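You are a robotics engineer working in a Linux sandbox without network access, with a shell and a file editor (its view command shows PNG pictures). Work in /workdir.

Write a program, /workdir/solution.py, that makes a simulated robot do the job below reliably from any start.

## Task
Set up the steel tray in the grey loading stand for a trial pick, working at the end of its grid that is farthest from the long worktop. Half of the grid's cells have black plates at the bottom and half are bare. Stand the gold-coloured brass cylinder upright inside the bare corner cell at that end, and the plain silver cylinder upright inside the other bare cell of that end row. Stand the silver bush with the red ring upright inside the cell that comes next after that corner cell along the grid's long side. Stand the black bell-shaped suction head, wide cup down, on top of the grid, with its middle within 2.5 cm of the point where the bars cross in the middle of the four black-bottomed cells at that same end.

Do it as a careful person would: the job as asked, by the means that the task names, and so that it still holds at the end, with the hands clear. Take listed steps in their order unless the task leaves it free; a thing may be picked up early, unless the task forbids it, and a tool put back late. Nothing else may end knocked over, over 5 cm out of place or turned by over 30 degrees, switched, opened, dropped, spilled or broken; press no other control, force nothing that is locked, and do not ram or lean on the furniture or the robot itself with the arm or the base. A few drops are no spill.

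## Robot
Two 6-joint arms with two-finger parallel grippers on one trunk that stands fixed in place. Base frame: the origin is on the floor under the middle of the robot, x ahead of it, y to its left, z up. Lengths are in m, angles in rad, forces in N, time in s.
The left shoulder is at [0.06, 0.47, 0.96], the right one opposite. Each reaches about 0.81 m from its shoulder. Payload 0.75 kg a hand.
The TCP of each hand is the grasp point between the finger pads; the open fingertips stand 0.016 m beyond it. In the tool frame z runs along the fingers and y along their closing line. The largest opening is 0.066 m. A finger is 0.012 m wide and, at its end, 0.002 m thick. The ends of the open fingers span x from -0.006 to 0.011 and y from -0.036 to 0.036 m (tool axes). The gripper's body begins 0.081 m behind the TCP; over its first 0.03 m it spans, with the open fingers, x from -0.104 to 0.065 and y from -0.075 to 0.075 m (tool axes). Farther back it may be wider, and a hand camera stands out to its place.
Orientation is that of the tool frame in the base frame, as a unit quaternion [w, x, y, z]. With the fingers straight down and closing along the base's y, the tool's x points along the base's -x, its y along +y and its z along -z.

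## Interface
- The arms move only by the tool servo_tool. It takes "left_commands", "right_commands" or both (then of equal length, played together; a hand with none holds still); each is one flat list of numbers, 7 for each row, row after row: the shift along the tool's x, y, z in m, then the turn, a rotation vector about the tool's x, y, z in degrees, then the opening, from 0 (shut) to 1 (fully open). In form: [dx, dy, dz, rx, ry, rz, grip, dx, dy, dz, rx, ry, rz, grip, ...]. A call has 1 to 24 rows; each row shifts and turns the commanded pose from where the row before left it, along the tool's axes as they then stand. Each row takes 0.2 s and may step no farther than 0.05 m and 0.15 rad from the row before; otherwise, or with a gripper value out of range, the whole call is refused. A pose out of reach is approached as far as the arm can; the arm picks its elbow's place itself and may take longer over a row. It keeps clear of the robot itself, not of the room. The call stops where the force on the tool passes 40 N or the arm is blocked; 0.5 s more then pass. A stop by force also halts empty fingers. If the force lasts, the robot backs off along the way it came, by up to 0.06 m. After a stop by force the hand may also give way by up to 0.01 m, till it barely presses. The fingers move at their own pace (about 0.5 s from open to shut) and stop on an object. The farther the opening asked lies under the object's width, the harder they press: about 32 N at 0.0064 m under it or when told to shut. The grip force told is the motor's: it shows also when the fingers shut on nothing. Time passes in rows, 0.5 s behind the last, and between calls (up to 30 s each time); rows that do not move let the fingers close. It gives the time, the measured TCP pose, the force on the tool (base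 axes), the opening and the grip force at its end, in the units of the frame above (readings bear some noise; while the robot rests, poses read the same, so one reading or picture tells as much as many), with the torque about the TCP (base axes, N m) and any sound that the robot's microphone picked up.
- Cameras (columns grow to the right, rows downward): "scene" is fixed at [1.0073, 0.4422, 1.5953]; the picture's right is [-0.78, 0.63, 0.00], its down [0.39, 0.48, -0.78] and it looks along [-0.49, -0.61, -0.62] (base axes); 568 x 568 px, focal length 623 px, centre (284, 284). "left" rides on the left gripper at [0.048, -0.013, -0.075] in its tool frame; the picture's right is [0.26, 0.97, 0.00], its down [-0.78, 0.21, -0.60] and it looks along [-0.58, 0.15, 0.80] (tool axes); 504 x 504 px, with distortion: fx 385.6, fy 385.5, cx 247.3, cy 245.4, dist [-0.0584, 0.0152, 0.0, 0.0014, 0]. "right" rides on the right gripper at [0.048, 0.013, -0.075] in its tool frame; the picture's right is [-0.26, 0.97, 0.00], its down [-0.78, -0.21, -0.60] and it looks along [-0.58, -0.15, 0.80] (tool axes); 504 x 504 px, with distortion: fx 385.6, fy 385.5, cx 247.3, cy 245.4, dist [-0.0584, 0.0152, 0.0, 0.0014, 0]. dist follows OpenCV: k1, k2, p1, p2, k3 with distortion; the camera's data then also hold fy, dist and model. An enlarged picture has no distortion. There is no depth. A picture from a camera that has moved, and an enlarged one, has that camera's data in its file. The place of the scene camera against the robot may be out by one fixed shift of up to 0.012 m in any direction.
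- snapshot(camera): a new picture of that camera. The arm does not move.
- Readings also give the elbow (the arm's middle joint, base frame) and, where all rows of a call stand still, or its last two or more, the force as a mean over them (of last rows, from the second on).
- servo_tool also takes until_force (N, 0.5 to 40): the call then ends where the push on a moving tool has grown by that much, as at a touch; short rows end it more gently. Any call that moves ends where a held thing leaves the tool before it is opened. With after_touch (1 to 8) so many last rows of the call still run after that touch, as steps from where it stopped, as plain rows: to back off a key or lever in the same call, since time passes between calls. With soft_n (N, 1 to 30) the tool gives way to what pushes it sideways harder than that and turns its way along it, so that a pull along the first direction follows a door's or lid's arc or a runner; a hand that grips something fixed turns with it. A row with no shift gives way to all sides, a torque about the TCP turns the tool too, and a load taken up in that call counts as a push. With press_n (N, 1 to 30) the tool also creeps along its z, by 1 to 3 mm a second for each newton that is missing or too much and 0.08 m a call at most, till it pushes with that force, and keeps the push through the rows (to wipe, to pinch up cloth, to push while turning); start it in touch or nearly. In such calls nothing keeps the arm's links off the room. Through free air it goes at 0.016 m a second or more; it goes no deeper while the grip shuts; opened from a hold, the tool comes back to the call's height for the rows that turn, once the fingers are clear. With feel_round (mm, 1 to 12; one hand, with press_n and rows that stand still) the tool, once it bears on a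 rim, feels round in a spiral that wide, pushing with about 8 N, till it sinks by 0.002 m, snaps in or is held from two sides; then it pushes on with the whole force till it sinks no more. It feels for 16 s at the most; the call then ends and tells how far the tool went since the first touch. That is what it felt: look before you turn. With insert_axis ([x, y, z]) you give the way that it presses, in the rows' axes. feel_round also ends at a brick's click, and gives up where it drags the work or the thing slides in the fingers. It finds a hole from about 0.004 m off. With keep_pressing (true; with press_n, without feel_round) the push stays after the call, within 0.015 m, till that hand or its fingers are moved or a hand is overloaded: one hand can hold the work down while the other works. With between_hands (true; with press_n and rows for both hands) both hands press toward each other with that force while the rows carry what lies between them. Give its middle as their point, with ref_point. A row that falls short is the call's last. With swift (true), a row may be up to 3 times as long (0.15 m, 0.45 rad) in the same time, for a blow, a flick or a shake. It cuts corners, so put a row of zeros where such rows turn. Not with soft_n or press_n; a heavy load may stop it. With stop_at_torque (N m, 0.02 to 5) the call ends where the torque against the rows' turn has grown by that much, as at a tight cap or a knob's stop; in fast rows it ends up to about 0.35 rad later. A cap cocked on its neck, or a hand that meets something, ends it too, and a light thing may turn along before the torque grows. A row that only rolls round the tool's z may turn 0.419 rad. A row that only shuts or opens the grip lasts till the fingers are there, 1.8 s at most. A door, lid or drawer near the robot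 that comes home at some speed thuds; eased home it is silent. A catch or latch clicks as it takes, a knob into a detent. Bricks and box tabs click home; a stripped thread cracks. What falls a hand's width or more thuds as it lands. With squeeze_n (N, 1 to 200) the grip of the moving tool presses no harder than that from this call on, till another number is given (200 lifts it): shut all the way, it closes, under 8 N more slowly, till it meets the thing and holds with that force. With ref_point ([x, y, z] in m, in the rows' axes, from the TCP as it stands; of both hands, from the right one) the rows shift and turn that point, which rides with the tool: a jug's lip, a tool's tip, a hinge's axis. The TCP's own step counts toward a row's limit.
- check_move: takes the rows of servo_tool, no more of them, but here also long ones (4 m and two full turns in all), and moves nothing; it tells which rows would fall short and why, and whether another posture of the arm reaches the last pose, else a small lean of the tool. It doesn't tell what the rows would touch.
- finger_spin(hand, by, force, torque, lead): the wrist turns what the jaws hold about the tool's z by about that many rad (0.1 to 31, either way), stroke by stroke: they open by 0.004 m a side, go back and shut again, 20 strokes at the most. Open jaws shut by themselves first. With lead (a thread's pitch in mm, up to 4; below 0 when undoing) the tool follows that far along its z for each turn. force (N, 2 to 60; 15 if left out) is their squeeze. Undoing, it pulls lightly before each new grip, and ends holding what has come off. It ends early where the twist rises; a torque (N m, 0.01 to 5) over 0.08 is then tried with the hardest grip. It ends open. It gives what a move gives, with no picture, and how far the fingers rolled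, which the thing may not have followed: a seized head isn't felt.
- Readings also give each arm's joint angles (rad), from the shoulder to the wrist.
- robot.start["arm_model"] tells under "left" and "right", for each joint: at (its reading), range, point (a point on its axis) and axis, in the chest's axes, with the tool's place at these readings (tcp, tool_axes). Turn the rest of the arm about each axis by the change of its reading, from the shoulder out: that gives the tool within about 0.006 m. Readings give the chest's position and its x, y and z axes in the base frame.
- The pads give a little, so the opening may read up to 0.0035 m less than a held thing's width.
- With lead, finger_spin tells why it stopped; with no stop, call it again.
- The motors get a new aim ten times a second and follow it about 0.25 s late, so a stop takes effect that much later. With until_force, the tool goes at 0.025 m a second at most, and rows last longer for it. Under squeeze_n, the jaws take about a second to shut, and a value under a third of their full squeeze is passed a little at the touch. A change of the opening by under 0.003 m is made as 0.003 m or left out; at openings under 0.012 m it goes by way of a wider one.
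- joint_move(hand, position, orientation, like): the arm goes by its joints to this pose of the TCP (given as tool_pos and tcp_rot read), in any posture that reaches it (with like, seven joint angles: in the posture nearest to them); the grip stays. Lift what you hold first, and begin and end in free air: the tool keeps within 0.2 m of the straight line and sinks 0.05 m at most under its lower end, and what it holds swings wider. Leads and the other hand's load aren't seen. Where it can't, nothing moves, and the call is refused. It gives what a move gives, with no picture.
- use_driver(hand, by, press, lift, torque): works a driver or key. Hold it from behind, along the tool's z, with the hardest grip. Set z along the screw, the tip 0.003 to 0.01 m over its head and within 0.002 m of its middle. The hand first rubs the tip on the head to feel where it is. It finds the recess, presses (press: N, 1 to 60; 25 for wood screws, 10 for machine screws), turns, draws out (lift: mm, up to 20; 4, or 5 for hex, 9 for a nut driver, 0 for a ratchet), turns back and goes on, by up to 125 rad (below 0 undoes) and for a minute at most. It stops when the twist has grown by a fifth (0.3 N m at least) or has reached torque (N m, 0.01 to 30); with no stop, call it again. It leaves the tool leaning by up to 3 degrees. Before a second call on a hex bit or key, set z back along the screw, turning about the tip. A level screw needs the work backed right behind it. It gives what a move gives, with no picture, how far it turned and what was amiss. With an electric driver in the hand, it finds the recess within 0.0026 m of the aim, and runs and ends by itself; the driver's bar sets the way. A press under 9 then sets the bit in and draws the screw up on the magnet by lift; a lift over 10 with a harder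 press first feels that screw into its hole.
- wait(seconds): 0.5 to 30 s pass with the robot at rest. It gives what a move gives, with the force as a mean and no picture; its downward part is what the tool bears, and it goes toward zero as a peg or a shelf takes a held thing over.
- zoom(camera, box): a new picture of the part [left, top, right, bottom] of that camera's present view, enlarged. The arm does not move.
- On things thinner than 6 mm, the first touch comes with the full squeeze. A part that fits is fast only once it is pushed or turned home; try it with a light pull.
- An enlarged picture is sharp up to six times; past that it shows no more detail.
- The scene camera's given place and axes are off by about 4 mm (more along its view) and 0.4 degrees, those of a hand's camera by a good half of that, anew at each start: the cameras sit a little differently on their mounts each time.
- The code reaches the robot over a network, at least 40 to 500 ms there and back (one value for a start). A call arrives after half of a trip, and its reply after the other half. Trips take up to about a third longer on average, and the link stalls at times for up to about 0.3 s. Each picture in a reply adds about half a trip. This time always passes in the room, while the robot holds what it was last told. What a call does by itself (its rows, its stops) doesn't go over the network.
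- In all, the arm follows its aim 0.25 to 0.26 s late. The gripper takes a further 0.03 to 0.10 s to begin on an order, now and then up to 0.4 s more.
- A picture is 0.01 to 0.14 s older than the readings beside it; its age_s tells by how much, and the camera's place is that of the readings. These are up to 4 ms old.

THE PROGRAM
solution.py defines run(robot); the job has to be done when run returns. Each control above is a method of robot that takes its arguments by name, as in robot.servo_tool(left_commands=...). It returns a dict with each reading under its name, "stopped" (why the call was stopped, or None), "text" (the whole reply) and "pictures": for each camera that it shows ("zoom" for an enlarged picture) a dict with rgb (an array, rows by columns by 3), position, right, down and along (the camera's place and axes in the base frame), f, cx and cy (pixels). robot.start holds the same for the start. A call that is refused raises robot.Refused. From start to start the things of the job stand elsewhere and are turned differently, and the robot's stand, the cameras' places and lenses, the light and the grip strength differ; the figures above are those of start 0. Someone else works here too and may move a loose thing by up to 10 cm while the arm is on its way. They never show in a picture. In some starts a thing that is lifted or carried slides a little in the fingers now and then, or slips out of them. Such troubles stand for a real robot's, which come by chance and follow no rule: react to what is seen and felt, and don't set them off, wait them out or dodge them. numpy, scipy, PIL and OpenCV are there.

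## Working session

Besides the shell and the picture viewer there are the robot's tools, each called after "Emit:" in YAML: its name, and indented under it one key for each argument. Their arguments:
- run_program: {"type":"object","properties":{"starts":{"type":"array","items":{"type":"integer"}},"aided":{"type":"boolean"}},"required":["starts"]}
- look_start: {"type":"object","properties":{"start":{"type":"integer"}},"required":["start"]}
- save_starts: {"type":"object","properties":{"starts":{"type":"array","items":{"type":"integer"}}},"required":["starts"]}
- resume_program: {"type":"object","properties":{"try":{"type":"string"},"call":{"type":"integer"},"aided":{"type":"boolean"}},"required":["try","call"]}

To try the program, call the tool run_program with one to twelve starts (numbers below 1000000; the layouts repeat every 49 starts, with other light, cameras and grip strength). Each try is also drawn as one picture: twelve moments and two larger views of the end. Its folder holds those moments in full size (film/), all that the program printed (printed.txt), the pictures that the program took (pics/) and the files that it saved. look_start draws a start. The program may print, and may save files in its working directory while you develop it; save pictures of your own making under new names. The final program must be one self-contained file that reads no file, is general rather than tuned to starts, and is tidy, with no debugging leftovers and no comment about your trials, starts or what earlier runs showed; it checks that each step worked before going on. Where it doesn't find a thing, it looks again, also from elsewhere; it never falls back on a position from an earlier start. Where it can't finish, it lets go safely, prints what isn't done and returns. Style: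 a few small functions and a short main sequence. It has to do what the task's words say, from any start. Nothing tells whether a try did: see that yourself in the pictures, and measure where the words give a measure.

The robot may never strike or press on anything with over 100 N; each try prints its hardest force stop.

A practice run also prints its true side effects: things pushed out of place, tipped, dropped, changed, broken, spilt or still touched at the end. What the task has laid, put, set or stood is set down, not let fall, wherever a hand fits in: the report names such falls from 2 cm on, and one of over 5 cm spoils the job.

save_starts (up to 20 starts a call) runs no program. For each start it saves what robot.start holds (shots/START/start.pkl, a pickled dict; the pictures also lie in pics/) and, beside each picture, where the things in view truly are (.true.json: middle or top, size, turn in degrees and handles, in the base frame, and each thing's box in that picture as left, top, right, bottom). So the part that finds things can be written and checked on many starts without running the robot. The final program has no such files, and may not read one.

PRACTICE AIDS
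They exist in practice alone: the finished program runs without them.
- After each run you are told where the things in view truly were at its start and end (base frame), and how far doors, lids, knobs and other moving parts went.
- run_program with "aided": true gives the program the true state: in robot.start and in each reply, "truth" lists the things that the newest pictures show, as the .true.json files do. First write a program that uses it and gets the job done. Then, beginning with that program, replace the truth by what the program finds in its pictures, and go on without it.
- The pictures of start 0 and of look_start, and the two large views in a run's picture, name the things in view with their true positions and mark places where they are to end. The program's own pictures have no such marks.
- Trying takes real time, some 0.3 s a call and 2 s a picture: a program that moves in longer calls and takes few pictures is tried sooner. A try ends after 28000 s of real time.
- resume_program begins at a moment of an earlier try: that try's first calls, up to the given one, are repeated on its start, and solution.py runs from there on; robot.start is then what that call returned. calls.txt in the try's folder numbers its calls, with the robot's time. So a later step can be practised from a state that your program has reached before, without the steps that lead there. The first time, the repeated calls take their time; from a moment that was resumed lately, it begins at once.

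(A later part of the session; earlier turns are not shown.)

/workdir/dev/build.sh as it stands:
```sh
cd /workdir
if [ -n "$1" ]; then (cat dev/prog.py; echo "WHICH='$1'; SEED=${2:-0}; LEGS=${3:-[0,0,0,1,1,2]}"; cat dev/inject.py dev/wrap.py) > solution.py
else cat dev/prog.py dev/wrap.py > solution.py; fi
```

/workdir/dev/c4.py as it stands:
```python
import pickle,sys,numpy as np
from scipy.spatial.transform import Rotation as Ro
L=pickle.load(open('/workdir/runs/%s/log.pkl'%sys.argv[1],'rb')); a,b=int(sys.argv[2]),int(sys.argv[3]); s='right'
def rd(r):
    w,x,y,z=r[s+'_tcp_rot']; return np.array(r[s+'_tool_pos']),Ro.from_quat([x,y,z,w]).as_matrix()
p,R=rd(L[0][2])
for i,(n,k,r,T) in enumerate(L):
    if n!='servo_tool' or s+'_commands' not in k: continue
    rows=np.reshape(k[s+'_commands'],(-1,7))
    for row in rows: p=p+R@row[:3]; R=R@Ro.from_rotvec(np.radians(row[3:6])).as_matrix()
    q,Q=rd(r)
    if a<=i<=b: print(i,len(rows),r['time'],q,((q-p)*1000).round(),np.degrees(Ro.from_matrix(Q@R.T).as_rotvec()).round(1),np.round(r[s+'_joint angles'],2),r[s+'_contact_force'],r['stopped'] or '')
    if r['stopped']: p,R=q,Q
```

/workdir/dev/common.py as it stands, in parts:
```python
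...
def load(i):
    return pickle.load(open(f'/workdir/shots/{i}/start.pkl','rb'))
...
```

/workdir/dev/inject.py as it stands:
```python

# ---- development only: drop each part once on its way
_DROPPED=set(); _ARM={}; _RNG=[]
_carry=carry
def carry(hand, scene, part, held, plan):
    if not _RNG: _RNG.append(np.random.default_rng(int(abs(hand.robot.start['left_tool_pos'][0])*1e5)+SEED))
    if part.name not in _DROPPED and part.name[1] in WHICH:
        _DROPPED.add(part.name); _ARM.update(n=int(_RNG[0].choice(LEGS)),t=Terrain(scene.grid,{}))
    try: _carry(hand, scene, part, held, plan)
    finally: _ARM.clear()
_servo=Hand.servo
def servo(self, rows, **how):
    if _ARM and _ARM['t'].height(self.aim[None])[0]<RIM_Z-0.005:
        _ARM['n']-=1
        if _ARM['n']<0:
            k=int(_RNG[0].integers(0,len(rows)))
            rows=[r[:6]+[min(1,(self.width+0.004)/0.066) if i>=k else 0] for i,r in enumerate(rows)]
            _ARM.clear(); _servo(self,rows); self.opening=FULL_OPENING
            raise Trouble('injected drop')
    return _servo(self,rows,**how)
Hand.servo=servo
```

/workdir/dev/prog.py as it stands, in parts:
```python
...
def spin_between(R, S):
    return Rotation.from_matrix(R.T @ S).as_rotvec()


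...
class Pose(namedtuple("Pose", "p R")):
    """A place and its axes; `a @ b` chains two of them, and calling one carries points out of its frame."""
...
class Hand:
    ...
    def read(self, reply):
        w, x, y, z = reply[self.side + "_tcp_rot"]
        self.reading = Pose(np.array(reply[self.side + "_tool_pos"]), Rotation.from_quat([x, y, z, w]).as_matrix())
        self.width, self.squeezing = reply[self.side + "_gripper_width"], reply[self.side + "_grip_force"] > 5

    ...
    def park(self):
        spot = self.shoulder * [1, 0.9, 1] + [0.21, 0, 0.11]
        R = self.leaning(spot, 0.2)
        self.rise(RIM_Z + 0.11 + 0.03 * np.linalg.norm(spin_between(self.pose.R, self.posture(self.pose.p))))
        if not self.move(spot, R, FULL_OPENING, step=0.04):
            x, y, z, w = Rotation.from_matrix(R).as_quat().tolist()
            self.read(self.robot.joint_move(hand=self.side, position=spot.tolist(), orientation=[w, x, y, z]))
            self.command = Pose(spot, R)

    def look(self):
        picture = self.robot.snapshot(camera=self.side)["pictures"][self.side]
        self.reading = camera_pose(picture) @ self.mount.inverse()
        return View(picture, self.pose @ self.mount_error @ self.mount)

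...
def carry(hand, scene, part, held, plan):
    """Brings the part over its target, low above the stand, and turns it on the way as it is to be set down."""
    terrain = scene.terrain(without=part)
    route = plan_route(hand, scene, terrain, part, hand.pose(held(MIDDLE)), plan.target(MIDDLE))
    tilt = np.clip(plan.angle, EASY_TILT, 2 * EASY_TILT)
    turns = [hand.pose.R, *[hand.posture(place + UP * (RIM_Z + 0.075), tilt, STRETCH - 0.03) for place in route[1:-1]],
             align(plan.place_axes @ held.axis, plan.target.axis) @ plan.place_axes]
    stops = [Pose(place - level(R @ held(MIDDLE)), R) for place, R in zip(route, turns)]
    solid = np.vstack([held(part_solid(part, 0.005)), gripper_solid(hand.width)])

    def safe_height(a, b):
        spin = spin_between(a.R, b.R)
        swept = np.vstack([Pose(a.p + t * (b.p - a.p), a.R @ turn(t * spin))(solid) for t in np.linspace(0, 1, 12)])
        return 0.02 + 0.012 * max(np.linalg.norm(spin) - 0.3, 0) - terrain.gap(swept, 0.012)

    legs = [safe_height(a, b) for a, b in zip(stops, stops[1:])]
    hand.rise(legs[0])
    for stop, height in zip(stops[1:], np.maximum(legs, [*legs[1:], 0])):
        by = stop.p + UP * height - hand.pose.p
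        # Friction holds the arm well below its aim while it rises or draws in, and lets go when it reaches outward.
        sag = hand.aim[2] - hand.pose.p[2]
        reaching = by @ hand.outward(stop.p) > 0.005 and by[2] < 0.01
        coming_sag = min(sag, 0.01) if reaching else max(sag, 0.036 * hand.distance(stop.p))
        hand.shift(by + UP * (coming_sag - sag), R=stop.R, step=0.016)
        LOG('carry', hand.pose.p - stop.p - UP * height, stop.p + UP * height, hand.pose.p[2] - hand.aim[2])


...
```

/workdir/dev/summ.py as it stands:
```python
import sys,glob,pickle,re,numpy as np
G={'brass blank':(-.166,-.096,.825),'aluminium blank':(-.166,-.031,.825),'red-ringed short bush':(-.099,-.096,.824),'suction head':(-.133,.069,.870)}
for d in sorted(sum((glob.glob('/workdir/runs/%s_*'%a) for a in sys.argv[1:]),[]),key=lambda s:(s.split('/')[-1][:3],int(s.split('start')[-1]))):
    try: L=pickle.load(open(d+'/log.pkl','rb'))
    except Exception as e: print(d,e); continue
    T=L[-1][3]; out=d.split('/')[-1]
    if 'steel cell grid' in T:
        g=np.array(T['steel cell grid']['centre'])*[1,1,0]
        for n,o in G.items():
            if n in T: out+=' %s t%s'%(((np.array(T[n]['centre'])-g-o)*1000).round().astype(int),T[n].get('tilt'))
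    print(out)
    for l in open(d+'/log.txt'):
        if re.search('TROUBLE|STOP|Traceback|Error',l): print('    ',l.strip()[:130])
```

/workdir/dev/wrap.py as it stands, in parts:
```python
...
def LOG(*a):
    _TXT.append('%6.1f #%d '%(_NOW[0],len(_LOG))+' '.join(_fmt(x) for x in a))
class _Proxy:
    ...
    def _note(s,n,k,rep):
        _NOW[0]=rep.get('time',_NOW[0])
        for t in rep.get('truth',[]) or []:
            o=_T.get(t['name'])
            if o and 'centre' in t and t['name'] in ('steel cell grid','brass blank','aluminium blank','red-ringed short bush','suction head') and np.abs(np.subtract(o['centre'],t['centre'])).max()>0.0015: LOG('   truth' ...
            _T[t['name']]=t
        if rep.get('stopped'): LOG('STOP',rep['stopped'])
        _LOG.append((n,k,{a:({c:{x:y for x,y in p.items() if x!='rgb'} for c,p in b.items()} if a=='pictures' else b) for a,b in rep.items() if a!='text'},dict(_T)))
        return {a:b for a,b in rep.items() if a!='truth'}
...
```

```bash
cd /workdir && python dev/c4.py 028_start103 0 69 | cut -c1-130; grep -c SHORT runs/028_start103/log.txt; cat runs/028_start103/calls.txt | grep -v "servo_tool\|zoom\|snapshot"; for r in 028_start104 028_start112 027_start103; do echo $r; python dev/c4.py $r 0 400 | awk 'NR%12==1' | cut -c1-84; done
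```

```text
2 8 4.9 [ 0.2708 -0.4246  1.0666] [ 1. -2. -3.] [-0.8  0.6 -0.3] [ 0.22 -0.6   0.    2.1  -0.01  1.46  0.01] [10.6, 0.2, 8.0] 
14 13 30.8 [ 0.4626 -0.1102  1.0053] [ -1.  -5. -10.] [-1.7  0.4 -0.5] [ 0.74  0.39  0.    1.25 -0.02  1.14  0.01] [-14.7, -13.9, 
15 1 31.8 [ 0.4642 -0.1076  0.9865] [ 1. -2. -3.] [-1.2 -0.2 -0.1] [ 0.74  0.4   0.    1.3  -0.02  1.06  0.01] [2.4, 2.4, 5.8] 
17 7 37.9 [ 0.3633 -0.2603  1.0458] [  3.   3. -10.] [-2.   0.6 -0.1] [ 0.53 -0.2   0.    1.9   0.16  1.08 -0.2 ] [11.2, 8.3, 3.6]
18 5 39.8 [ 0.3778 -0.2507  0.9708] [ 0. -2.  2.] [-1.4 -0.4 -0.1] [ 0.53 -0.1   0.    2.05  0.2   0.8  -0.25] [1.3, 1.6, 6.5] 
20 3 42.2 [ 0.3953 -0.2329  0.9374] [-4. -6. -6.] [-1.8  0.4  0. ] [ 0.55  0.02  0.    2.04  0.22  0.68 -0.27] [-12.2, -9.1, -0.9]
22 3 45.0 [ 0.4143 -0.2186  0.922 ] [-4. -6. -6.] [-1.9  0.4 -0. ] [ 0.56  0.11  0.    1.98  0.22  0.65 -0.27] [-11.6, -8.1, 1.0] 
23 1 46.7 [ 0.4154 -0.2173  0.9216] [-3. -5. -7.] [-1.7  0.2 -0.1] [ 0.56  0.12  0.    1.97  0.22  0.64 -0.27] [-10.5, -6.7, -0.3]
33 2 61.2 [ 0.4154 -0.2176  0.9294] [ -4.  -6. -22.] [-2.8  2.  -0.1] [ 0.56  0.12  0.    1.93  0.2   0.72 -0.25] [-4.0, -4.2, -12
34 1 62.3 [ 0.415  -0.2179  0.9332] [ -5.  -7. -29.] [-3.2  2.8  0.1] [ 0.56  0.12  0.    1.91  0.2   0.75 -0.24] [0.7, -0.8, -15.
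35 1 63.2 [ 0.4162 -0.217   0.9387] [ -3.  -6. -30.] [-3.2  2.8 -0.1] [ 0.56  0.11  0.    1.9   0.19  0.77 -0.23] [1.1, -0.2, -15.
37 2 65.9 [ 0.4211 -0.214   0.9415] [  0.  -4. -13.] [-2.3  1.2 -0.1] [ 0.56  0.11  0.    1.9   0.2   0.74 -0.24] [8.4, 4.1, 0.0] 
38 4 67.5 [ 0.3668 -0.2226  0.9365] [  0.  -4. -20.] [-2.8  1.6  0.1] [ 0.62 -0.02  0.    2.08  0.17  0.71 -0.17] [15.9, 10.0, -5.
39 4 69.2 [ 0.3168 -0.2255  0.9455] [ -0.  -2. -17.] [-2.7  1.4 -0.1] [ 0.7  -0.16  0.    2.2   0.17  0.72 -0.17] [13.7, 10.7, -6.
40 4 70.8 [ 0.3134 -0.1843  0.9397] [ -4.  -8. -12.] [-2.3  0.6 -0. ] [ 0.78 -0.07  0.    2.13  0.18  0.69 -0.18] [-8.4, -9.6, -4.
41 4 72.4 [ 0.3187 -0.1291  0.9382] [ -3.  -8. -14.] [-2.1  0.6 -0.2] [ 0.87  0.07  0.    1.96  0.17  0.71 -0.16] [-10.4, -12.8, -
42 4 73.9 [ 0.3175 -0.0808  0.9366] [ -3.  -8. -16.] [-2.2  0.3 -0.1] [ 0.94  0.19  0.    1.81  0.16  0.75 -0.13] [-10.1, -13.9, -
43 4 75.5 [ 0.3193 -0.0266  0.9345] [ -2.  -8. -18.] [-2.5  0.4 -0.1] [ 1.    0.34  0.    1.59  0.14  0.82 -0.11] [-9.8, -16.3, -6
44 2 76.7 [ 0.3355 -0.0022  0.9325] [ -3.  -7. -20.] [-2.4  0.3  0.2] [ 1.    0.43  0.    1.45  0.13  0.86 -0.09] [-11.6, -18.1, -
45 4 78.3 [ 0.3842 -0.0136  0.9323] [ -4.  -5. -20.] [-2.5  0.4  0.3] [ 0.92  0.49  0.    1.36  0.13  0.9  -0.09] [-14.9, -17.1, -
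46 4 79.9 [ 0.4318 -0.0281  0.9327] [ -4.  -4. -19.] [-2.3  0.6  0.4] [ 0.84  0.55  0.    1.25  0.13  0.94 -0.09] [-16.9, -18.3, -
47 4 81.5 [ 0.4759 -0.0445  0.9123] [ -7.  -6. -20.] [-2.7  1.2  0.4] [ 0.76  0.61  0.    1.23  0.14  0.86 -0.1 ] [-17.8, -17.1, -
48 4 83.3 [ 0.5341 -0.0542  0.9248] [ -4.  -4. -21.] [-2.1  0.9  0.2] [ 0.7   0.8   0.    0.84  0.08  1.12 -0.01] [-27.1, -22.0, -
50 1 86.4 [ 0.534  -0.0531  0.8999] [ -5.  -3. -51.] [-4.1  3.2  0.3] [ 0.69  0.8   0.    0.91  0.1   1.03 -0.02] [28.6, 24.1, -6.
51 2 88.1 [ 0.5327 -0.0545  0.8903] [ -5.  -4. -49.] [-4.3  3.3  0.2] [ 0.7   0.8   0.    0.94  0.1   1.01 -0.02] [5.7, 5.6, 2.9] 
52 2 89.3 [ 0.5334 -0.0544  0.8777] [ -6.  -5. -47.] [-4.4  3.1  0.2] [ 0.7   0.82  0.    0.96  0.1   0.97 -0.03] [3.7, 3.4, 2.3] 
53 2 90.5 [ 0.533  -0.0547  0.8642] [ -6.  -6. -47.] [-4.4  3.1  0.2] [ 0.7   0.83  0.    0.98  0.1   0.94 -0.03] [3.6, 2.9, 2.3] 
54 1 91.4 [ 0.5325 -0.0547  0.8607] [ -7.  -6. -47.] [-4.4  3.1  0.2] [ 0.7   0.83  0.    0.99  0.1   0.93 -0.03] [4.3, 3.6, 1.8] 
55 1 92.4 [ 0.5331 -0.0543  0.8587] [ -6.  -6. -45.] [-4.2  2.9  0.2] [ 0.7   0.83  0.    1.    0.1   0.92 -0.03] [4.2, 4.5, 3.8] 
56 1 93.4 [ 0.5344 -0.0534  0.8586] [ -5.  -5. -41.] [-3.9  2.5  0.2] [ 0.7   0.83  0.    1.    0.11  0.91 -0.04] [8.7, 6.9, 6.9] 
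57 1 94.4 [ 0.5344 -0.0536  0.8586] [ -5.  -5. -45.] [-3.9  2.5  0.2] [ 0.7   0.83  0.    1.    0.11  0.91 -0.04] [-3.9, -3.3, 2.0
58 1 95.6 [ 0.5332 -0.0529  0.8584] [ -6.  -4. -45.] [-3.7  2.8  0.3] [ 0.7   0.83  0.    1.    0.11  0.91 -0.04] [5.9, 7.1, 3.5] 
59 1 96.6 [ 0.5327 -0.0534  0.8577] [ -8.  -6. -48.] [-3.8  3.1  0.3] [ 0.7   0.83  0.    1.    0.11  0.91 -0.04] [-19.9, -15.9, -
60 3 98.0 [ 0.5334 -0.0534  0.878 ] [ -7.  -6. -63.] [-4.7  3.8  0.5] [ 0.69  0.83  0.    0.93  0.11  1.   -0.03] [-10.0, -8.2, -5
61 2 99.2 [ 0.5349 -0.0527  0.8926] [ -6.  -5. -64.] [-4.7  4.   0.4] [ 0.69  0.83  0.    0.88  0.1   1.06 -0.02] [-9.0, -7.5, -5.
62 3 100.5 [ 0.5401 -0.0475  0.9231] [ -2.  -1. -69.] [-5.   4.5  0.3] [ 0.69  0.75  0.    0.96  0.12  0.95 -0.04] [24.9, 20.3, 0.
63 5 102.3 [ 0.5427 -0.0451  0.9903] [  1.   1. -58.] [-4.3  3.6  0.5] [ 0.69  0.74  0.    0.75  0.11  1.14 -0.02] [-15.0, -13.8, 
64 12 105.5 [ 0.2781 -0.4269  1.067 ] [  7.   7. -10.] [-3.1  2.5  0.6] [ 0.13 -0.54  0.    2.06  0.07  1.5  -0.07] [10.3, 2.4, 6.
0
028_start104
2 8 5.0 [ 0.2736 -0.4227  1.0671] [ 4.  0. -3.] [-0.8  0.8 -0.1] [ 0.23 -0.59  0.   
30 1 55.9 [ 0.3324 -0.0901  0.9365] [ -2.  -6. -28.] [-3.7  1.3 -0.2] [ 0.98  0.21  
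44 1 75.6 [ 0.5312 -0.0383  0.8955] [ -4.  -3. -45.] [-3.9  2.7  0.3] [ 0.76  0.84  
56 2 90.4 [ 0.5373 -0.0341  0.9706] [  0.  -3. -39.] [-3.3  1.8 -0.1] [ 0.76  0.7   
75 1 120.2 [ 0.5493 -0.184   0.9227] [ -3.  -4. -21.] [-2.3  1.5  0.1] [ 0.54  0.41 
93 2 145.9 [0.525  0.0221 0.8727] [  1.  -5. -10.] [-1.7  0.2  0.2] [ 0.82  0.87  0.
105 14 163.6 [ 0.2701 -0.4213  1.0753] [4. 2. 0.] [-1.   0.1  0.6] [ 0.26 -0.63  0. 
128 4 196.8 [ 0.5618 -0.1709  0.9444] [-3. -5. -8.] [-1.6  0.8 -0. ] [ 0.55  0.43  0
141 1 213.7 [ 0.5928 -0.0415  0.8593] [ 1. -3. -4.] [-0.9 -0.5  0.2] [ 0.69  0.87  0
028_start112
2 5 4.2 [ 0.2718 -0.421   1.0715] [2. 2. 1.] [ 0.1 -0.2  0.1] [ 0.22 -0.61  0.    2.
31 3 47.8 [ 0.3503 -0.2756  0.9439] [-5. -1. -2.] [-0.3  0.6  0.2] [ 0.6  -0.15  0. 
44 2 63.8 [ 0.535  -0.0999  0.8561] [-1.  0.  0.] [-0.4  0.3  0.1] [ 0.67  0.76  0. 
61 5 86.2 [ 0.6173 -0.2988  0.9639] [ 1. -0.  6.] [ 0.3 -0.  -0. ] [ 0.29  0.48  0. 
80 3 106.5 [ 0.5778 -0.1683  0.9373] [  1.  -0. -22.] [-1.2  1.9 -0.2] [ 0.53  0.58 
93 1 120.4 [ 0.5363 -0.0356  0.8504] [3. 1. 9.] [ 0.3 -0.2 -0.2] [ 0.75  0.83  0.   
112 4 145.4 [ 0.578  -0.281   0.9182] [-3. -0.  4.] [ 0.4 -0.  -0.2] [ 0.35  0.41  0
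129 3 163.8 [ 0.6023 -0.1001  0.889 ] [ 3. -1.  6.] [ 0.2 -0.   0.1] [ 0.61  0.82  0
141 12 178.2 [ 0.2819 -0.4218  1.0689] [3. 2. 2.] [ 0.3 -0.1 -0.1] [ 0.22 -0.55  0. 
027_start103
2 8 4.9 [ 0.2708 -0.4246  1.067 ] [ 1. -2. -3.] [-0.7  0.8 -0.3] [ 0.22 -0.6   0.   
38 2 64.5 [ 0.4201 -0.2106  0.9403] [ -1.  -4. -15.] [-2.4  1.2 -0.1] [ 0.57  0.14  
67 1 130.1 [ 0.3423 -0.2251  0.9215] [-3. -1.  1.] [-0.1 -0.2  0.2] [ 0.66 -0.06  0.
89 4 161.8 [ 0.5325 -0.0541  0.9187] [-4. -1. -9.] [-0.5  0.9  0.3] [ 0.69  0.78  0.
102 2 177.7 [ 0.5349 -0.0537  0.8938] [ -3.  -2. -29.] [-1.8  2.3  0.2] [ 0.68  0.8 
141 14 271.7 [ 0.4464 -0.0834  0.9939] [ 0. -4. -1.] [-0.2 -0.1 -0.7] [ 0.75  0.41  
179 15 352.0 [ 0.4497 -0.0611  0.9938] [ 1. -5. -0.] [-0.3 -0.5 -0.8] [ 0.78  0.48  
212 15 421.7 [ 0.449  -0.0603  0.9938] [ 0. -4. -0.] [-0.5 -0.1 -0.6] [ 0.78  0.48  
249 8 493.3 [ 0.4188 -0.2597  1.0408] [-3. -6. -2.] [-0.1  0.6 -0.6] [ 0.48 -0.2   0
275 1 530.1 [ 0.4408 -0.2277  0.9473] [ -2.  -3. -18.] [-1.   1.9 -0.5] [ 0.54  0.04
288 1 548.8 [ 0.6014 -0.0612  0.861 ] [ 2. -0.  4.] [-0.1 -0.1 -0.2] [ 0.6   0.87  0
```

```bash
cd /workdir && sed -i "s/ for a,b in rep.items() if a!='text'}/ for a,b in rep.items()}/" dev/wrap.py && grep -c "a!='text'" dev/wrap.py; sh dev/build.sh
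```

```text
0
```

Emit:
run_program:
  starts: [103]
  aided: true

```text
start 103: the program ran to its end; ended at 359 s after 242 calls; force stops 0; side effects: none; picture: runs/029_start103/film.png
truly, at the start (base frame, m): red-ringed short bush middle [0.498, -0.204, 0.889], turned 114.0 degrees; second outer open grid cell top [0.599, -0.048, 0.795], turned 90.0 degrees; aluminium blank middle [0.672, -0.218, 0.89], turned -152.0 degrees; first inner open grid cell top [0.532, 0.017, 0.795], turned 90.0 degrees; brass blank middle [0.412, -0.212, 0.89], turned 7.0 degrees; first outer open grid cell top [0.532, -0.048, 0.795], turned 90.0 degrees; suction head middle [0.558, 0.336, 0.89], turned -120.0 degrees; steel cell grid middle [0.698, 0.048, 0.817], turned 90.0 degrees; vent button middle [0.558, 0.336, 0.922], slid to -0.0 (shut 0.0, open 0.003); black nest plate middle [0.599, 0.113, 0.8], turned 90.0 degrees
truly, at the end (base frame, m): red-ringed short bush middle [0.598, -0.042, 0.824], turned 114.0 degrees; second outer open grid cell top [0.599, -0.048, 0.795], turned 90.0 degrees; aluminium blank middle [0.533, 0.021, 0.825], turned -129.0 degrees; first inner open grid cell top [0.532, 0.017, 0.795], turned 90.0 degrees; brass blank middle [0.533, -0.047, 0.825], turned -9.0 degrees; first outer open grid cell top [0.532, -0.048, 0.795], turned 90.0 degrees; suction head middle [0.567, 0.112, 0.87], turned -141.0 degrees; steel cell grid middle [0.698, 0.048, 0.817], turned 90.0 degrees
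truly, parts that move: vent button slides from 0 (shut) to 3 (open) mm: -0 at the start, -0 to -0 on the way, -0 at the end; sliding carrier plate slides from 0 (shut) to 240 (open) mm: 0 at the start, 0 to 0 on the way, 0 at the end
```

```bash
cd /workdir && python dev/c4.py 029_start103 0 400 | awk '$2>=8' | cut -c1-84; python - <<'E'
import pickle,re,collections
L=pickle.load(open('/workdir/runs/029_start103/log.pkl','rb'))
C=collections.OrderedDict()
for i,(n,k,r,T) in enumerate(L):
    for l in r.get('text','').split('\n'):
        key=re.sub(r'-?[\d.]+(e-?\d+)?','#',l)[:150]
        C.setdefault(key,[]).append((i,l))
for k,v in C.items():
    if not re.match(r'(left|right)_|chest|time',k): print(len(v),[i for i,_ in v][:8],v[0][1][:260])
E
```

```text
2 8 4.9 [ 0.2708 -0.4246  1.067 ] [ 1. -2. -3.] [-0.7  0.8 -0.3] [ 0.22 -0.6   0.   
14 13 28.5 [ 0.4621 -0.1105  1.0051] [ -1.  -5. -10.] [-1.5  0.1 -0.5] [ 0.74  0.39 
58 8 95.9 [ 0.2695 -0.4336  1.0699] [-1.  1. -6.] [0.8 0.9 0.2] [ 0.04 -0.59  0.    
111 12 171.7 [ 0.2755 -0.4333  1.0771] [ 3.  1. -1.] [ 0.6 -0.1  0.1] [ 0.04 -0.59  
117 13 182.2 [ 0.5948 -0.2587  1.0406] [-3. -3. -2.] [ 0.2  0.6 -0.4] [ 0.34  0.34  
155 14 235.3 [ 0.2794 -0.4364  1.0738] [ 3.  1. -1.] [ 0.7 -0.1  0.2] [ 0.05 -0.58  
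161 8 244.8 [ 0.4259 -0.263   1.0377] [-4. -5. -1.] [-0.   0.5 -0.2] [ 0.47 -0.18  0
195 13 292.9 [ 0.2779 -0.4378  1.0715] [ 3.  0. -1.] [ 0.7 -0.   0.4] [ 0.06 -0.58  
33 [1, 22, 54, 201, 202, 204, 205, 207] left joints allow a turn about the tool's z of: [2.967, -2.967]
116 [2, 14, 15, 17, 18, 20, 23, 24] right joints allow a turn about the tool's z of: [2.967, -2.967]
42 [3, 5, 6, 16, 19, 21, 26, 34] taken
51 [4, 7, 8, 9, 10, 11, 12, 13] 2.43 times; it has an f, cx and cy of its own
1 [53] stopped in row 1 (right hand): the held thing left the tool; the commanded pose is now the measured one
```

```bash
cd /workdir && python dev/c4.py 028_start103 0 400 | awk '$2>=8' | cut -c1-84;  python dev/c4.py 028_start103 112 180 | cut -c1-84 | awk 'NR%2'; python - <<'E'
import pickle,numpy as np
L=pickle.load(open('/workdir/runs/028_start103/log.pkl','rb'))
for i in (48,50,51,167,169):
    print(i,np.reshape(L[i][1]['right_commands'],(-1,7)).round(4)[:2])
E
```

```text
2 8 4.9 [ 0.2708 -0.4246  1.0666] [ 1. -2. -3.] [-0.8  0.6 -0.3] [ 0.22 -0.6   0.   
14 13 30.8 [ 0.4626 -0.1102  1.0053] [ -1.  -5. -10.] [-1.7  0.4 -0.5] [ 0.74  0.39 
64 12 105.5 [ 0.2781 -0.4269  1.067 ] [  7.   7. -10.] [-3.1  2.5  0.6] [ 0.13 -0.54
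70 13 116.0 [ 0.593  -0.2554  1.0063] [ -3.  -0. -36.] [-3.6  3.1  0.2] [ 0.36  0.39
78 11 128.5 [ 0.2796 -0.4286  1.0666] [  8.   5. -11.] [-2.9  2.5  0.6] [ 0.12 -0.54
85 16 146.1 [ 0.665  -0.2337  0.9743] [ -4.  -1. -40.] [-3.4  3.7  0. ] [ 0.41  0.55
132 12 209.9 [ 0.2746 -0.4268  1.0613] [  3.   7. -16.] [-3.   3.4  0.8] [ 0.13 -0.5
179 14 277.5 [ 0.2791 -0.428   1.0663] [  7.   8. -10.] [-3.4  2.7  0.4] [ 0.16 -0.5
185 8 286.7 [ 0.4226 -0.2571  1.0128] [ -3.  -0. -27.] [-3.6  3.  -0.3] [ 0.5  -0.13
221 13 335.7 [ 0.282  -0.4273  1.0637] [  7.   8. -12.] [-3.1  2.7  0.7] [ 0.13 -0.5
112 5 181.6 [ 0.5741 -0.2232  1.0071] [  6.   4. -57.] [-4.   4.5  0.3] [ 0.41  0.34
114 4 184.7 [ 0.4635 -0.226   1.0071] [  4.   3. -44.] [-4.3  4.1  0.1] [ 0.49  0.03
117 1 189.9 [ 0.4009 -0.231   1.001 ] [ -2.   0. -35.] [-3.3  3.3  0. ] [ 0.3  -0.02
119 3 192.5 [ 0.4093 -0.2254  0.9857] [ -1.   0. -24.] [-3.2  1.9  0.5] [ 0.3   0.03
121 2 195.0 [ 0.4058 -0.2265  0.9564] [ -2.   0. -23.] [-3.1  1.9  0.8] [ 0.3   0.07
123 2 197.4 [ 0.4068 -0.2266  0.9361] [ -2.  -0. -20.] [-2.7  1.5  0.7] [ 0.3   0.11
125 1 199.4 [ 0.4087 -0.2257  0.9358] [ -0.   1. -12.] [-1.9  0.9  0.5] [ 0.3   0.11
127 1 201.7 [ 0.4073 -0.2283  0.9313] [ -2.  -2. -22.] [-3.   1.8  0.1] [ 0.3   0.12
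129 3 204.4 [ 0.4082 -0.2262  0.9659] [ -2.  -1. -41.] [-4.   4.4 -0.2] [ 0.3   0.06
131 3 206.8 [ 0.4121 -0.2234  0.9965] [  0.   1. -42.] [-3.9  4.5  0.1] [ 0.31  0.03
138 6 219.3 [ 0.3297 -0.2799  1.0271] [  1.   0. -15.] [-3.2  1.9  0. ] [ 0.5  -0.42
141 3 223.9 [ 0.3727 -0.249   0.932 ] [ -7.  -3. -25.] [-3.7  2.6  0.4] [ 0.52 -0.12
144 1 227.8 [ 0.4001 -0.2307  0.9224] [ -6.  -5. -27.] [-3.6  2.3  0.2] [ 0.53 -0.  
150 1 235.2 [ 0.4011 -0.2288  0.9233] [ -6.  -4. -29.] [-3.6  2.7  0.2] [ 0.54  0.  
152 2 237.5 [ 0.4027 -0.2276  0.939 ] [ -5.  -3. -44.] [-4.7  4.3  0.1] [ 0.54 -0.02
155 1 241.1 [ 0.403  -0.2268  0.9315] [ -6.  -3. -37.] [-4.   3.5  0.2] [ 0.54 -0.  
157 1 243.2 [ 0.4046 -0.2256  0.9452] [ -4.  -2. -45.] [-4.7  4.3  0.1] [ 0.54 -0.02
159 3 246.2 [ 0.3158 -0.2131  0.9477] [ -0.  -1. -32.] [-4.4  3.6  0.1] [ 0.7  -0.2 
161 4 249.3 [ 0.3199 -0.1031  0.942 ] [ -4.  -6. -34.] [-3.7  2.7  0.2] [ 0.89  0.07
163 4 252.5 [ 0.3162 -0.0021  0.934 ] [ -4.  -6. -41.] [-4.1  2.6 -0. ] [ 1.02  0.33
165 5 255.9 [0.4212 0.0054 0.9094] [ -8.  -4. -46.] [-4.1  2.9  0.7] [ 0.88  0.56  0
167 5 259.2 [0.5317 0.0097 0.8822] [ -8.  -3. -54.] [-3.9  2.9  0.5] [0.79 0.91 0.  
170 1 263.2 [0.5311 0.009  0.8595] [ -9.  -4. -77.] [-5.5  4.4  0.3] [0.78 0.9  0.  
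172 1 265.1 [0.5306 0.0079 0.8595] [ -9.  -5. -79.] [-5.6  4.5  0.2] [0.78 0.89 0.  
174 3 267.7 [0.5339 0.0114 0.8572] [ -7.  -3. -50.] [-4.   2.9  0.3] [0.78 0.89 0.  
176 3 270.6 [0.5344 0.0112 0.8918] [ -7.  -3. -80.] [-5.6  4.6  0.3] [0.78 0.89 0.  
178 6 273.9 [0.5429 0.0196 0.989 ] [  0.   4. -67.] [-4.8  3.8  0.1] [0.78 0.8  0.  
48 [[-8.7000e-03 -1.1800e-02 -4.0000e-04  8.7970e-01  8.5070e-01  1.4712e+00
   0.0000e+00]
 [-9.0000e-03 -1.1500e-02 -4.0000e-04  8.7970e-01  8.5070e-01  1.4712e+00
   0.0000e+00]]
50 [[-2.0000e-03  5.0000e-04 -4.5000e-03 -8.9880e-01 -3.5407e+00  2.0600e-02
   0.0000e+00]]
51 [[ 0.003  -0.0006  0.005   0.      0.      0.      0.    ]
 [ 0.003  -0.0006  0.005   0.      0.      0.      0.    ]]
167 [[-0.0016 -0.0092  0.0094  1.472   0.4632  1.3606  0.    ]
 [-0.0019 -0.0089  0.0096  1.472   0.4632  1.3606  0.    ]]
169 [[-2.9000e-03  3.0000e-04 -4.1000e-03 -1.2539e+00 -4.6858e+00  4.9440e-01
   0.0000e+00]]
```

```bash
cd /workdir && cat > dev/c5.py <<'E'
import pickle,sys,glob,numpy as np
from scipy.spatial.transform import Rotation as Ro
for d in sorted(sum((glob.glob('/workdir/runs/%s_*'%a) for a in sys.argv[1:]),[])):
  try: L=pickle.load(open(d+'/log.pkl','rb'))
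  except Exception: continue
  short='SHORT' in open(d+'/log.txt').read()
  for s in('left','right'):
    def rd(r):
        w,x,y,z=r[s+'_tcp_rot']; return np.array(r[s+'_tool_pos']),Ro.from_quat([x,y,z,w]).as_matrix()
    p,R=rd(L[0][2]); last=None; worst=(0,0)
    for i,(n,k,r,T) in enumerate(L):
        if n!='servo_tool' or s+'_commands' not in k: continue
        rows=np.reshape(k[s+'_commands'],(-1,7))
        for row in rows: p=p+R@row[:3]; R=R@Ro.from_rotvec(np.radians(row[3:6])).as_matrix()
        q,Q=rd(r); e=np.degrees(Ro.from_matrix(Q@R.T).as_rotvec())
        worst=min(worst,(round(1000*(q-p)[2]),i))
        if r['stopped']: p,R=q,Q; last=None
        elif q[0]<.3 and abs(q[1])>.4 and q[2]>1.03:
            if last is not None and np.linalg.norm(e-last)>1.5: print(d[-13:],s,i,(e-last).round(1),'worst lag',worst,'SHORT' if short else '')
            last=e; worst=(0,0)
E
python dev/c5.py 021 022 023 024 025 027 028 029; grep "down\|carry" runs/028_start104/log.txt | head -14 | cut -c1-100; grep -h SHORT runs/0*/log.txt | cut -c1-330 | grep -v "\[\]" | head -5
```

```text
/028_start103 right 64 [-2.3  1.9  0.9] worst lag (-69, 62) 
  63.3 #37 carry [ 0.6 -2.7 -5.8] [ 0.327 -0.047  0.937] -0.01583
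  64.9 #38 carry [ 0.5  1.7 -8.6] [0.32  0.002 0.937] -0.01863
  66.2 #39 carry [-2.6  0.4 -8.5] [0.347 0.009 0.937] -0.01853
  67.8 #40 carry [-0.6  1.2 -8.8] [ 0.395 -0.004  0.937] -0.01883
  69.2 #41 carry [ 1.9 -0.  -9.1] [ 0.438 -0.016  0.937] -0.01908
  70.9 #42 carry [-2.   0.3 -9. ] [ 0.484 -0.03   0.918] -0.01903
  72.5 #43 carry [ 0.3  2.2 -8.3] [ 0.533 -0.041  0.918] -0.01833
  76.9 #46 down [-0.7 -1.2 27.6] 0.029 -0.04666
  78.1 #47 down [ 0.8  0.1 25.1] 0.017 -0.03849
  79.5 #48 down [-0.1 -0.8 10.5] 0.005 -0.03298
 132.7 #85 carry [ 0.  -3.  -1.5] [ 0.547 -0.136  0.936] -0.01151
 134.3 #86 carry [ 1.1  0.6 -1.6] [ 0.541 -0.082  0.931] -0.01163
 135.8 #87 carry [ 0.3 -0.2 -4.9] [ 0.534 -0.034  0.931] -0.01486
 137.4 #88 carry [ 0.6  0.3 -5.3] [0.529 0.021 0.931] -0.01526
 617.1 #323 SHORT ['left hand out of reach, approached as far as the arm can: row 7 (row 7: the arm is stretched; short by 0.009 m and 0.0 rad)']
 231.5 #144 SHORT ['right hand out of reach, approached as far as the arm can: row 7 (row 7: the arm is stretched; short by 0.005 m and 0.0 rad)']
 199.7 #130 SHORT ['right hand out of reach, approached as far as the arm can: row 7 (row 7: the arm is stretched; short by 0.003 m and 0.0 rad)']
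 123.1 #93 SHORT ['right hand out of reach, approached as far as the arm can: row 5 (row 5: the arm is stretched; short by 0.007 m and 0.0 rad)']
 124.1 #94 SHORT ['right hand out of reach, approached as far as the arm can: row 2 (row 2: the arm is stretched; short by 0.007 m and 0.0 rad)']
```

```bash
cd /workdir && sed -n 47,52p runs/028_start103/calls.txt; python - <<'E'
import pickle,numpy as np
L=pickle.load(open('/workdir/runs/028_start103/log.pkl','rb'))
calls=[L[i][1] for i in range(50,65) if L[i][0]=='servo_tool']
open('solution.py','w').write('CALLS=%r\n'%calls+'''
def run(robot):
    import re
    r=robot.check_move(**CALLS[0]); print(r['text'][:600])
    for k in CALLS:
        r=robot.servo_tool(**k)
        print(r['time'],r['right_tool_pos'],r['stopped'],[l for l in r['text'].split('\\n') if not re.match('(left|right)_|chest|time|right joints allow',l)])
''')
E
```

```text
47 81.5 s servo_tool
48 83.3 s servo_tool
49 83.7 s snapshot
50 86.4 s servo_tool
51 88.1 s servo_tool
52 89.3 s servo_tool
```

Emit:
resume_program:
  try: "028_start103"
  call: 49

```text
start 103: the program ran to its end; ended at 104 s after 16 calls; force stops 0; side effects: none; picture: runs/030_start103/film.png
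truly, at the start (base frame, m): red-ringed short bush middle [0.498, -0.204, 0.889], turned 114.0 degrees; second outer open grid cell top [0.599, -0.048, 0.795], turned 90.0 degrees; aluminium blank middle [0.672, -0.218, 0.89], turned -152.0 degrees; first inner open grid cell top [0.532, 0.017, 0.795], turned 90.0 degrees; brass blank middle [0.412, -0.212, 0.89], turned 7.0 degrees; first outer open grid cell top [0.532, -0.048, 0.795], turned 90.0 degrees; suction head middle [0.558, 0.336, 0.89], turned -120.0 degrees; steel cell grid middle [0.698, 0.048, 0.817], turned 90.0 degrees; vent button middle [0.558, 0.336, 0.922], slid to -0.0 (shut 0.0, open 0.003); black nest plate middle [0.599, 0.113, 0.8], turned 90.0 degrees
truly, at the end (base frame, m): red-ringed short bush middle [0.498, -0.204, 0.889], turned 114.0 degrees; second outer open grid cell top [0.599, -0.048, 0.795], turned 90.0 degrees; aluminium blank middle [0.672, -0.218, 0.89], turned -152.0 degrees; first inner open grid cell top [0.532, 0.017, 0.795], turned 90.0 degrees; brass blank middle [0.532, -0.046, 0.825], turned 5.0 degrees; first outer open grid cell top [0.532, -0.048, 0.795], turned 90.0 degrees; suction head middle [0.558, 0.336, 0.89], turned -120.0 degrees; steel cell grid middle [0.698, 0.048, 0.817], turned 90.0 degrees; vent button middle [0.558, 0.336, 0.922], slid to -0.0 (shut 0.0, open 0.003)
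truly, parts that move: vent button slides from 0 (shut) to 3 (open) mm: -0 at the start, -0 to -0 on the way, -0 at the end; sliding carrier plate slides from 0 (shut) to 240 (open) mm: 0 at the start, 0 to 0 on the way, 0 at the end
every row is in reach
85.1 [0.5346, -0.0533, 0.9011] None []
86.3 [0.5335, -0.0544, 0.8899] None []
87.5 [0.5348, -0.0531, 0.8858] None []
88.7 [0.5352, -0.053, 0.8799] None []
89.7 [0.5356, -0.0526, 0.8781] None []
90.7 [0.5351, -0.0532, 0.8743] None []
91.7 [0.5351, -0.0531, 0.8727] None []
92.6 [0.5342, -0.0539, 0.8721] None []
93.8 [0.5339, -0.0535, 0.8726] None []
94.8 [0.5362, -0.0517, 0.8788] None []
96.2 [0.5363, -0.0516, 0.901] None []
97.4 [0.5378, -0.051, 0.9163] None []
98.8 [0.5432, -0.0483, 0.9567] None []
100.6 [0.5424, -0.0478, 1.0205] None []
103.8 [0.2739, -0.4322, 1.0749] None []
```

```bash
cd /workdir && python - <<'E'
import pickle,numpy as np
L=pickle.load(open('/workdir/runs/028_start103/log.pkl','rb'))
calls=[L[i][1] for i in range(52,65) if L[i][0]=='servo_tool']
open('solution.py','w').write('CALLS=%r\n'%calls+'''
def run(robot):
    import re
    r=robot.start
    for k in CALLS+[None]:
        print(r['time'],r['right_tool_pos'],r['stopped'],[l for l in r['text'].split('\\n') if not re.match('(left|right)_|chest|time|right joints allow',l)])
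        if k: r=robot.servo_tool(**k)
''')
E
```

```text
(no output)
```

Emit:
resume_program:
  try: "028_start103"
  call: 51

```text
start 103: the program ran to its end; ended at 106 s after 13 calls; force stops 0; side effects: none; picture: runs/031_start103/film.png
truly, at the start (base frame, m): red-ringed short bush middle [0.498, -0.204, 0.889], turned 114.0 degrees; second outer open grid cell top [0.599, -0.048, 0.795], turned 90.0 degrees; aluminium blank middle [0.672, -0.218, 0.89], turned -152.0 degrees; first inner open grid cell top [0.532, 0.017, 0.795], turned 90.0 degrees; brass blank middle [0.412, -0.212, 0.89], turned 7.0 degrees; first outer open grid cell top [0.532, -0.048, 0.795], turned 90.0 degrees; suction head middle [0.558, 0.336, 0.89], turned -120.0 degrees; steel cell grid middle [0.698, 0.048, 0.817], turned 90.0 degrees; vent button middle [0.558, 0.336, 0.922], slid to -0.0 (shut 0.0, open 0.003); black nest plate middle [0.599, 0.113, 0.8], turned 90.0 degrees
truly, at the end (base frame, m): red-ringed short bush middle [0.498, -0.204, 0.889], turned 114.0 degrees; second outer open grid cell top [0.599, -0.048, 0.795], turned 90.0 degrees; aluminium blank middle [0.672, -0.218, 0.89], turned -152.0 degrees; first inner open grid cell top [0.532, 0.017, 0.795], turned 90.0 degrees; brass blank middle [0.532, -0.047, 0.825], turned 5.0 degrees; first outer open grid cell top [0.532, -0.048, 0.795], turned 90.0 degrees; suction head middle [0.558, 0.336, 0.89], turned -120.0 degrees; steel cell grid middle [0.698, 0.049, 0.817], turned 90.0 degrees; vent button middle [0.558, 0.336, 0.922], slid to -0.0 (shut 0.0, open 0.003)
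truly, parts that move: vent button slides from 0 (shut) to 3 (open) mm: -0 at the start, -0 to -0 on the way, -0 at the end; sliding carrier plate slides from 0 (shut) to 240 (open) mm: 0 at the start, 0 to 0 on the way, 0 at the end
88.1 [0.5327, -0.0547, 0.8902] None []
89.2 [0.5333, -0.0542, 0.8783] None []
90.4 [0.5326, -0.0545, 0.864] None []
91.4 [0.5327, -0.0544, 0.8606] None []
92.4 [0.5331, -0.0542, 0.8586] None []
93.4 [0.5349, -0.0533, 0.8583] None []
94.4 [0.5347, -0.0535, 0.8583] None []
95.6 [0.5331, -0.0545, 0.8559] None []
96.6 [0.5327, -0.0548, 0.8562] None []
98.0 [0.5344, -0.0541, 0.8798] None []
99.1 [0.5361, -0.0531, 0.8943] None []
100.5 [0.5402, -0.0475, 0.9232] None []
102.3 [0.5433, -0.0452, 0.9912] None []
105.5 [0.2784, -0.4275, 1.0666] None []
```

```bash
cd /workdir && python - <<'E'
s=open('dev/prog.py').read()
def rep(a,b):
    global s
    assert s.count(a)==1,a
    s=s.replace(a,b)
rep('''            self.command = Pose(spot, R)
''','''            self.command = Pose(spot, R)
        # Drawn in and empty, the arm follows closely. If it seems not to, the robot has moved its aim by itself.
        if np.linalg.norm(spin_between(self.command.R, self.reading.R)) > 0.04:
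            LOG('RESYNC')
            self.command = self.reading
''')
rep("UP * (coming_sag - sag)","UP * max(coming_sag - sag, -0.022)")
open('dev/prog.py','w').write(s)
E
sed -i "s/TROUBLE|STOP|Traceback|Error/TROUBLE|STOP|Traceback|Error|RESYNC|SHORT/" dev/summ.py; sh dev/build.sh
```

```text
(no output)
```

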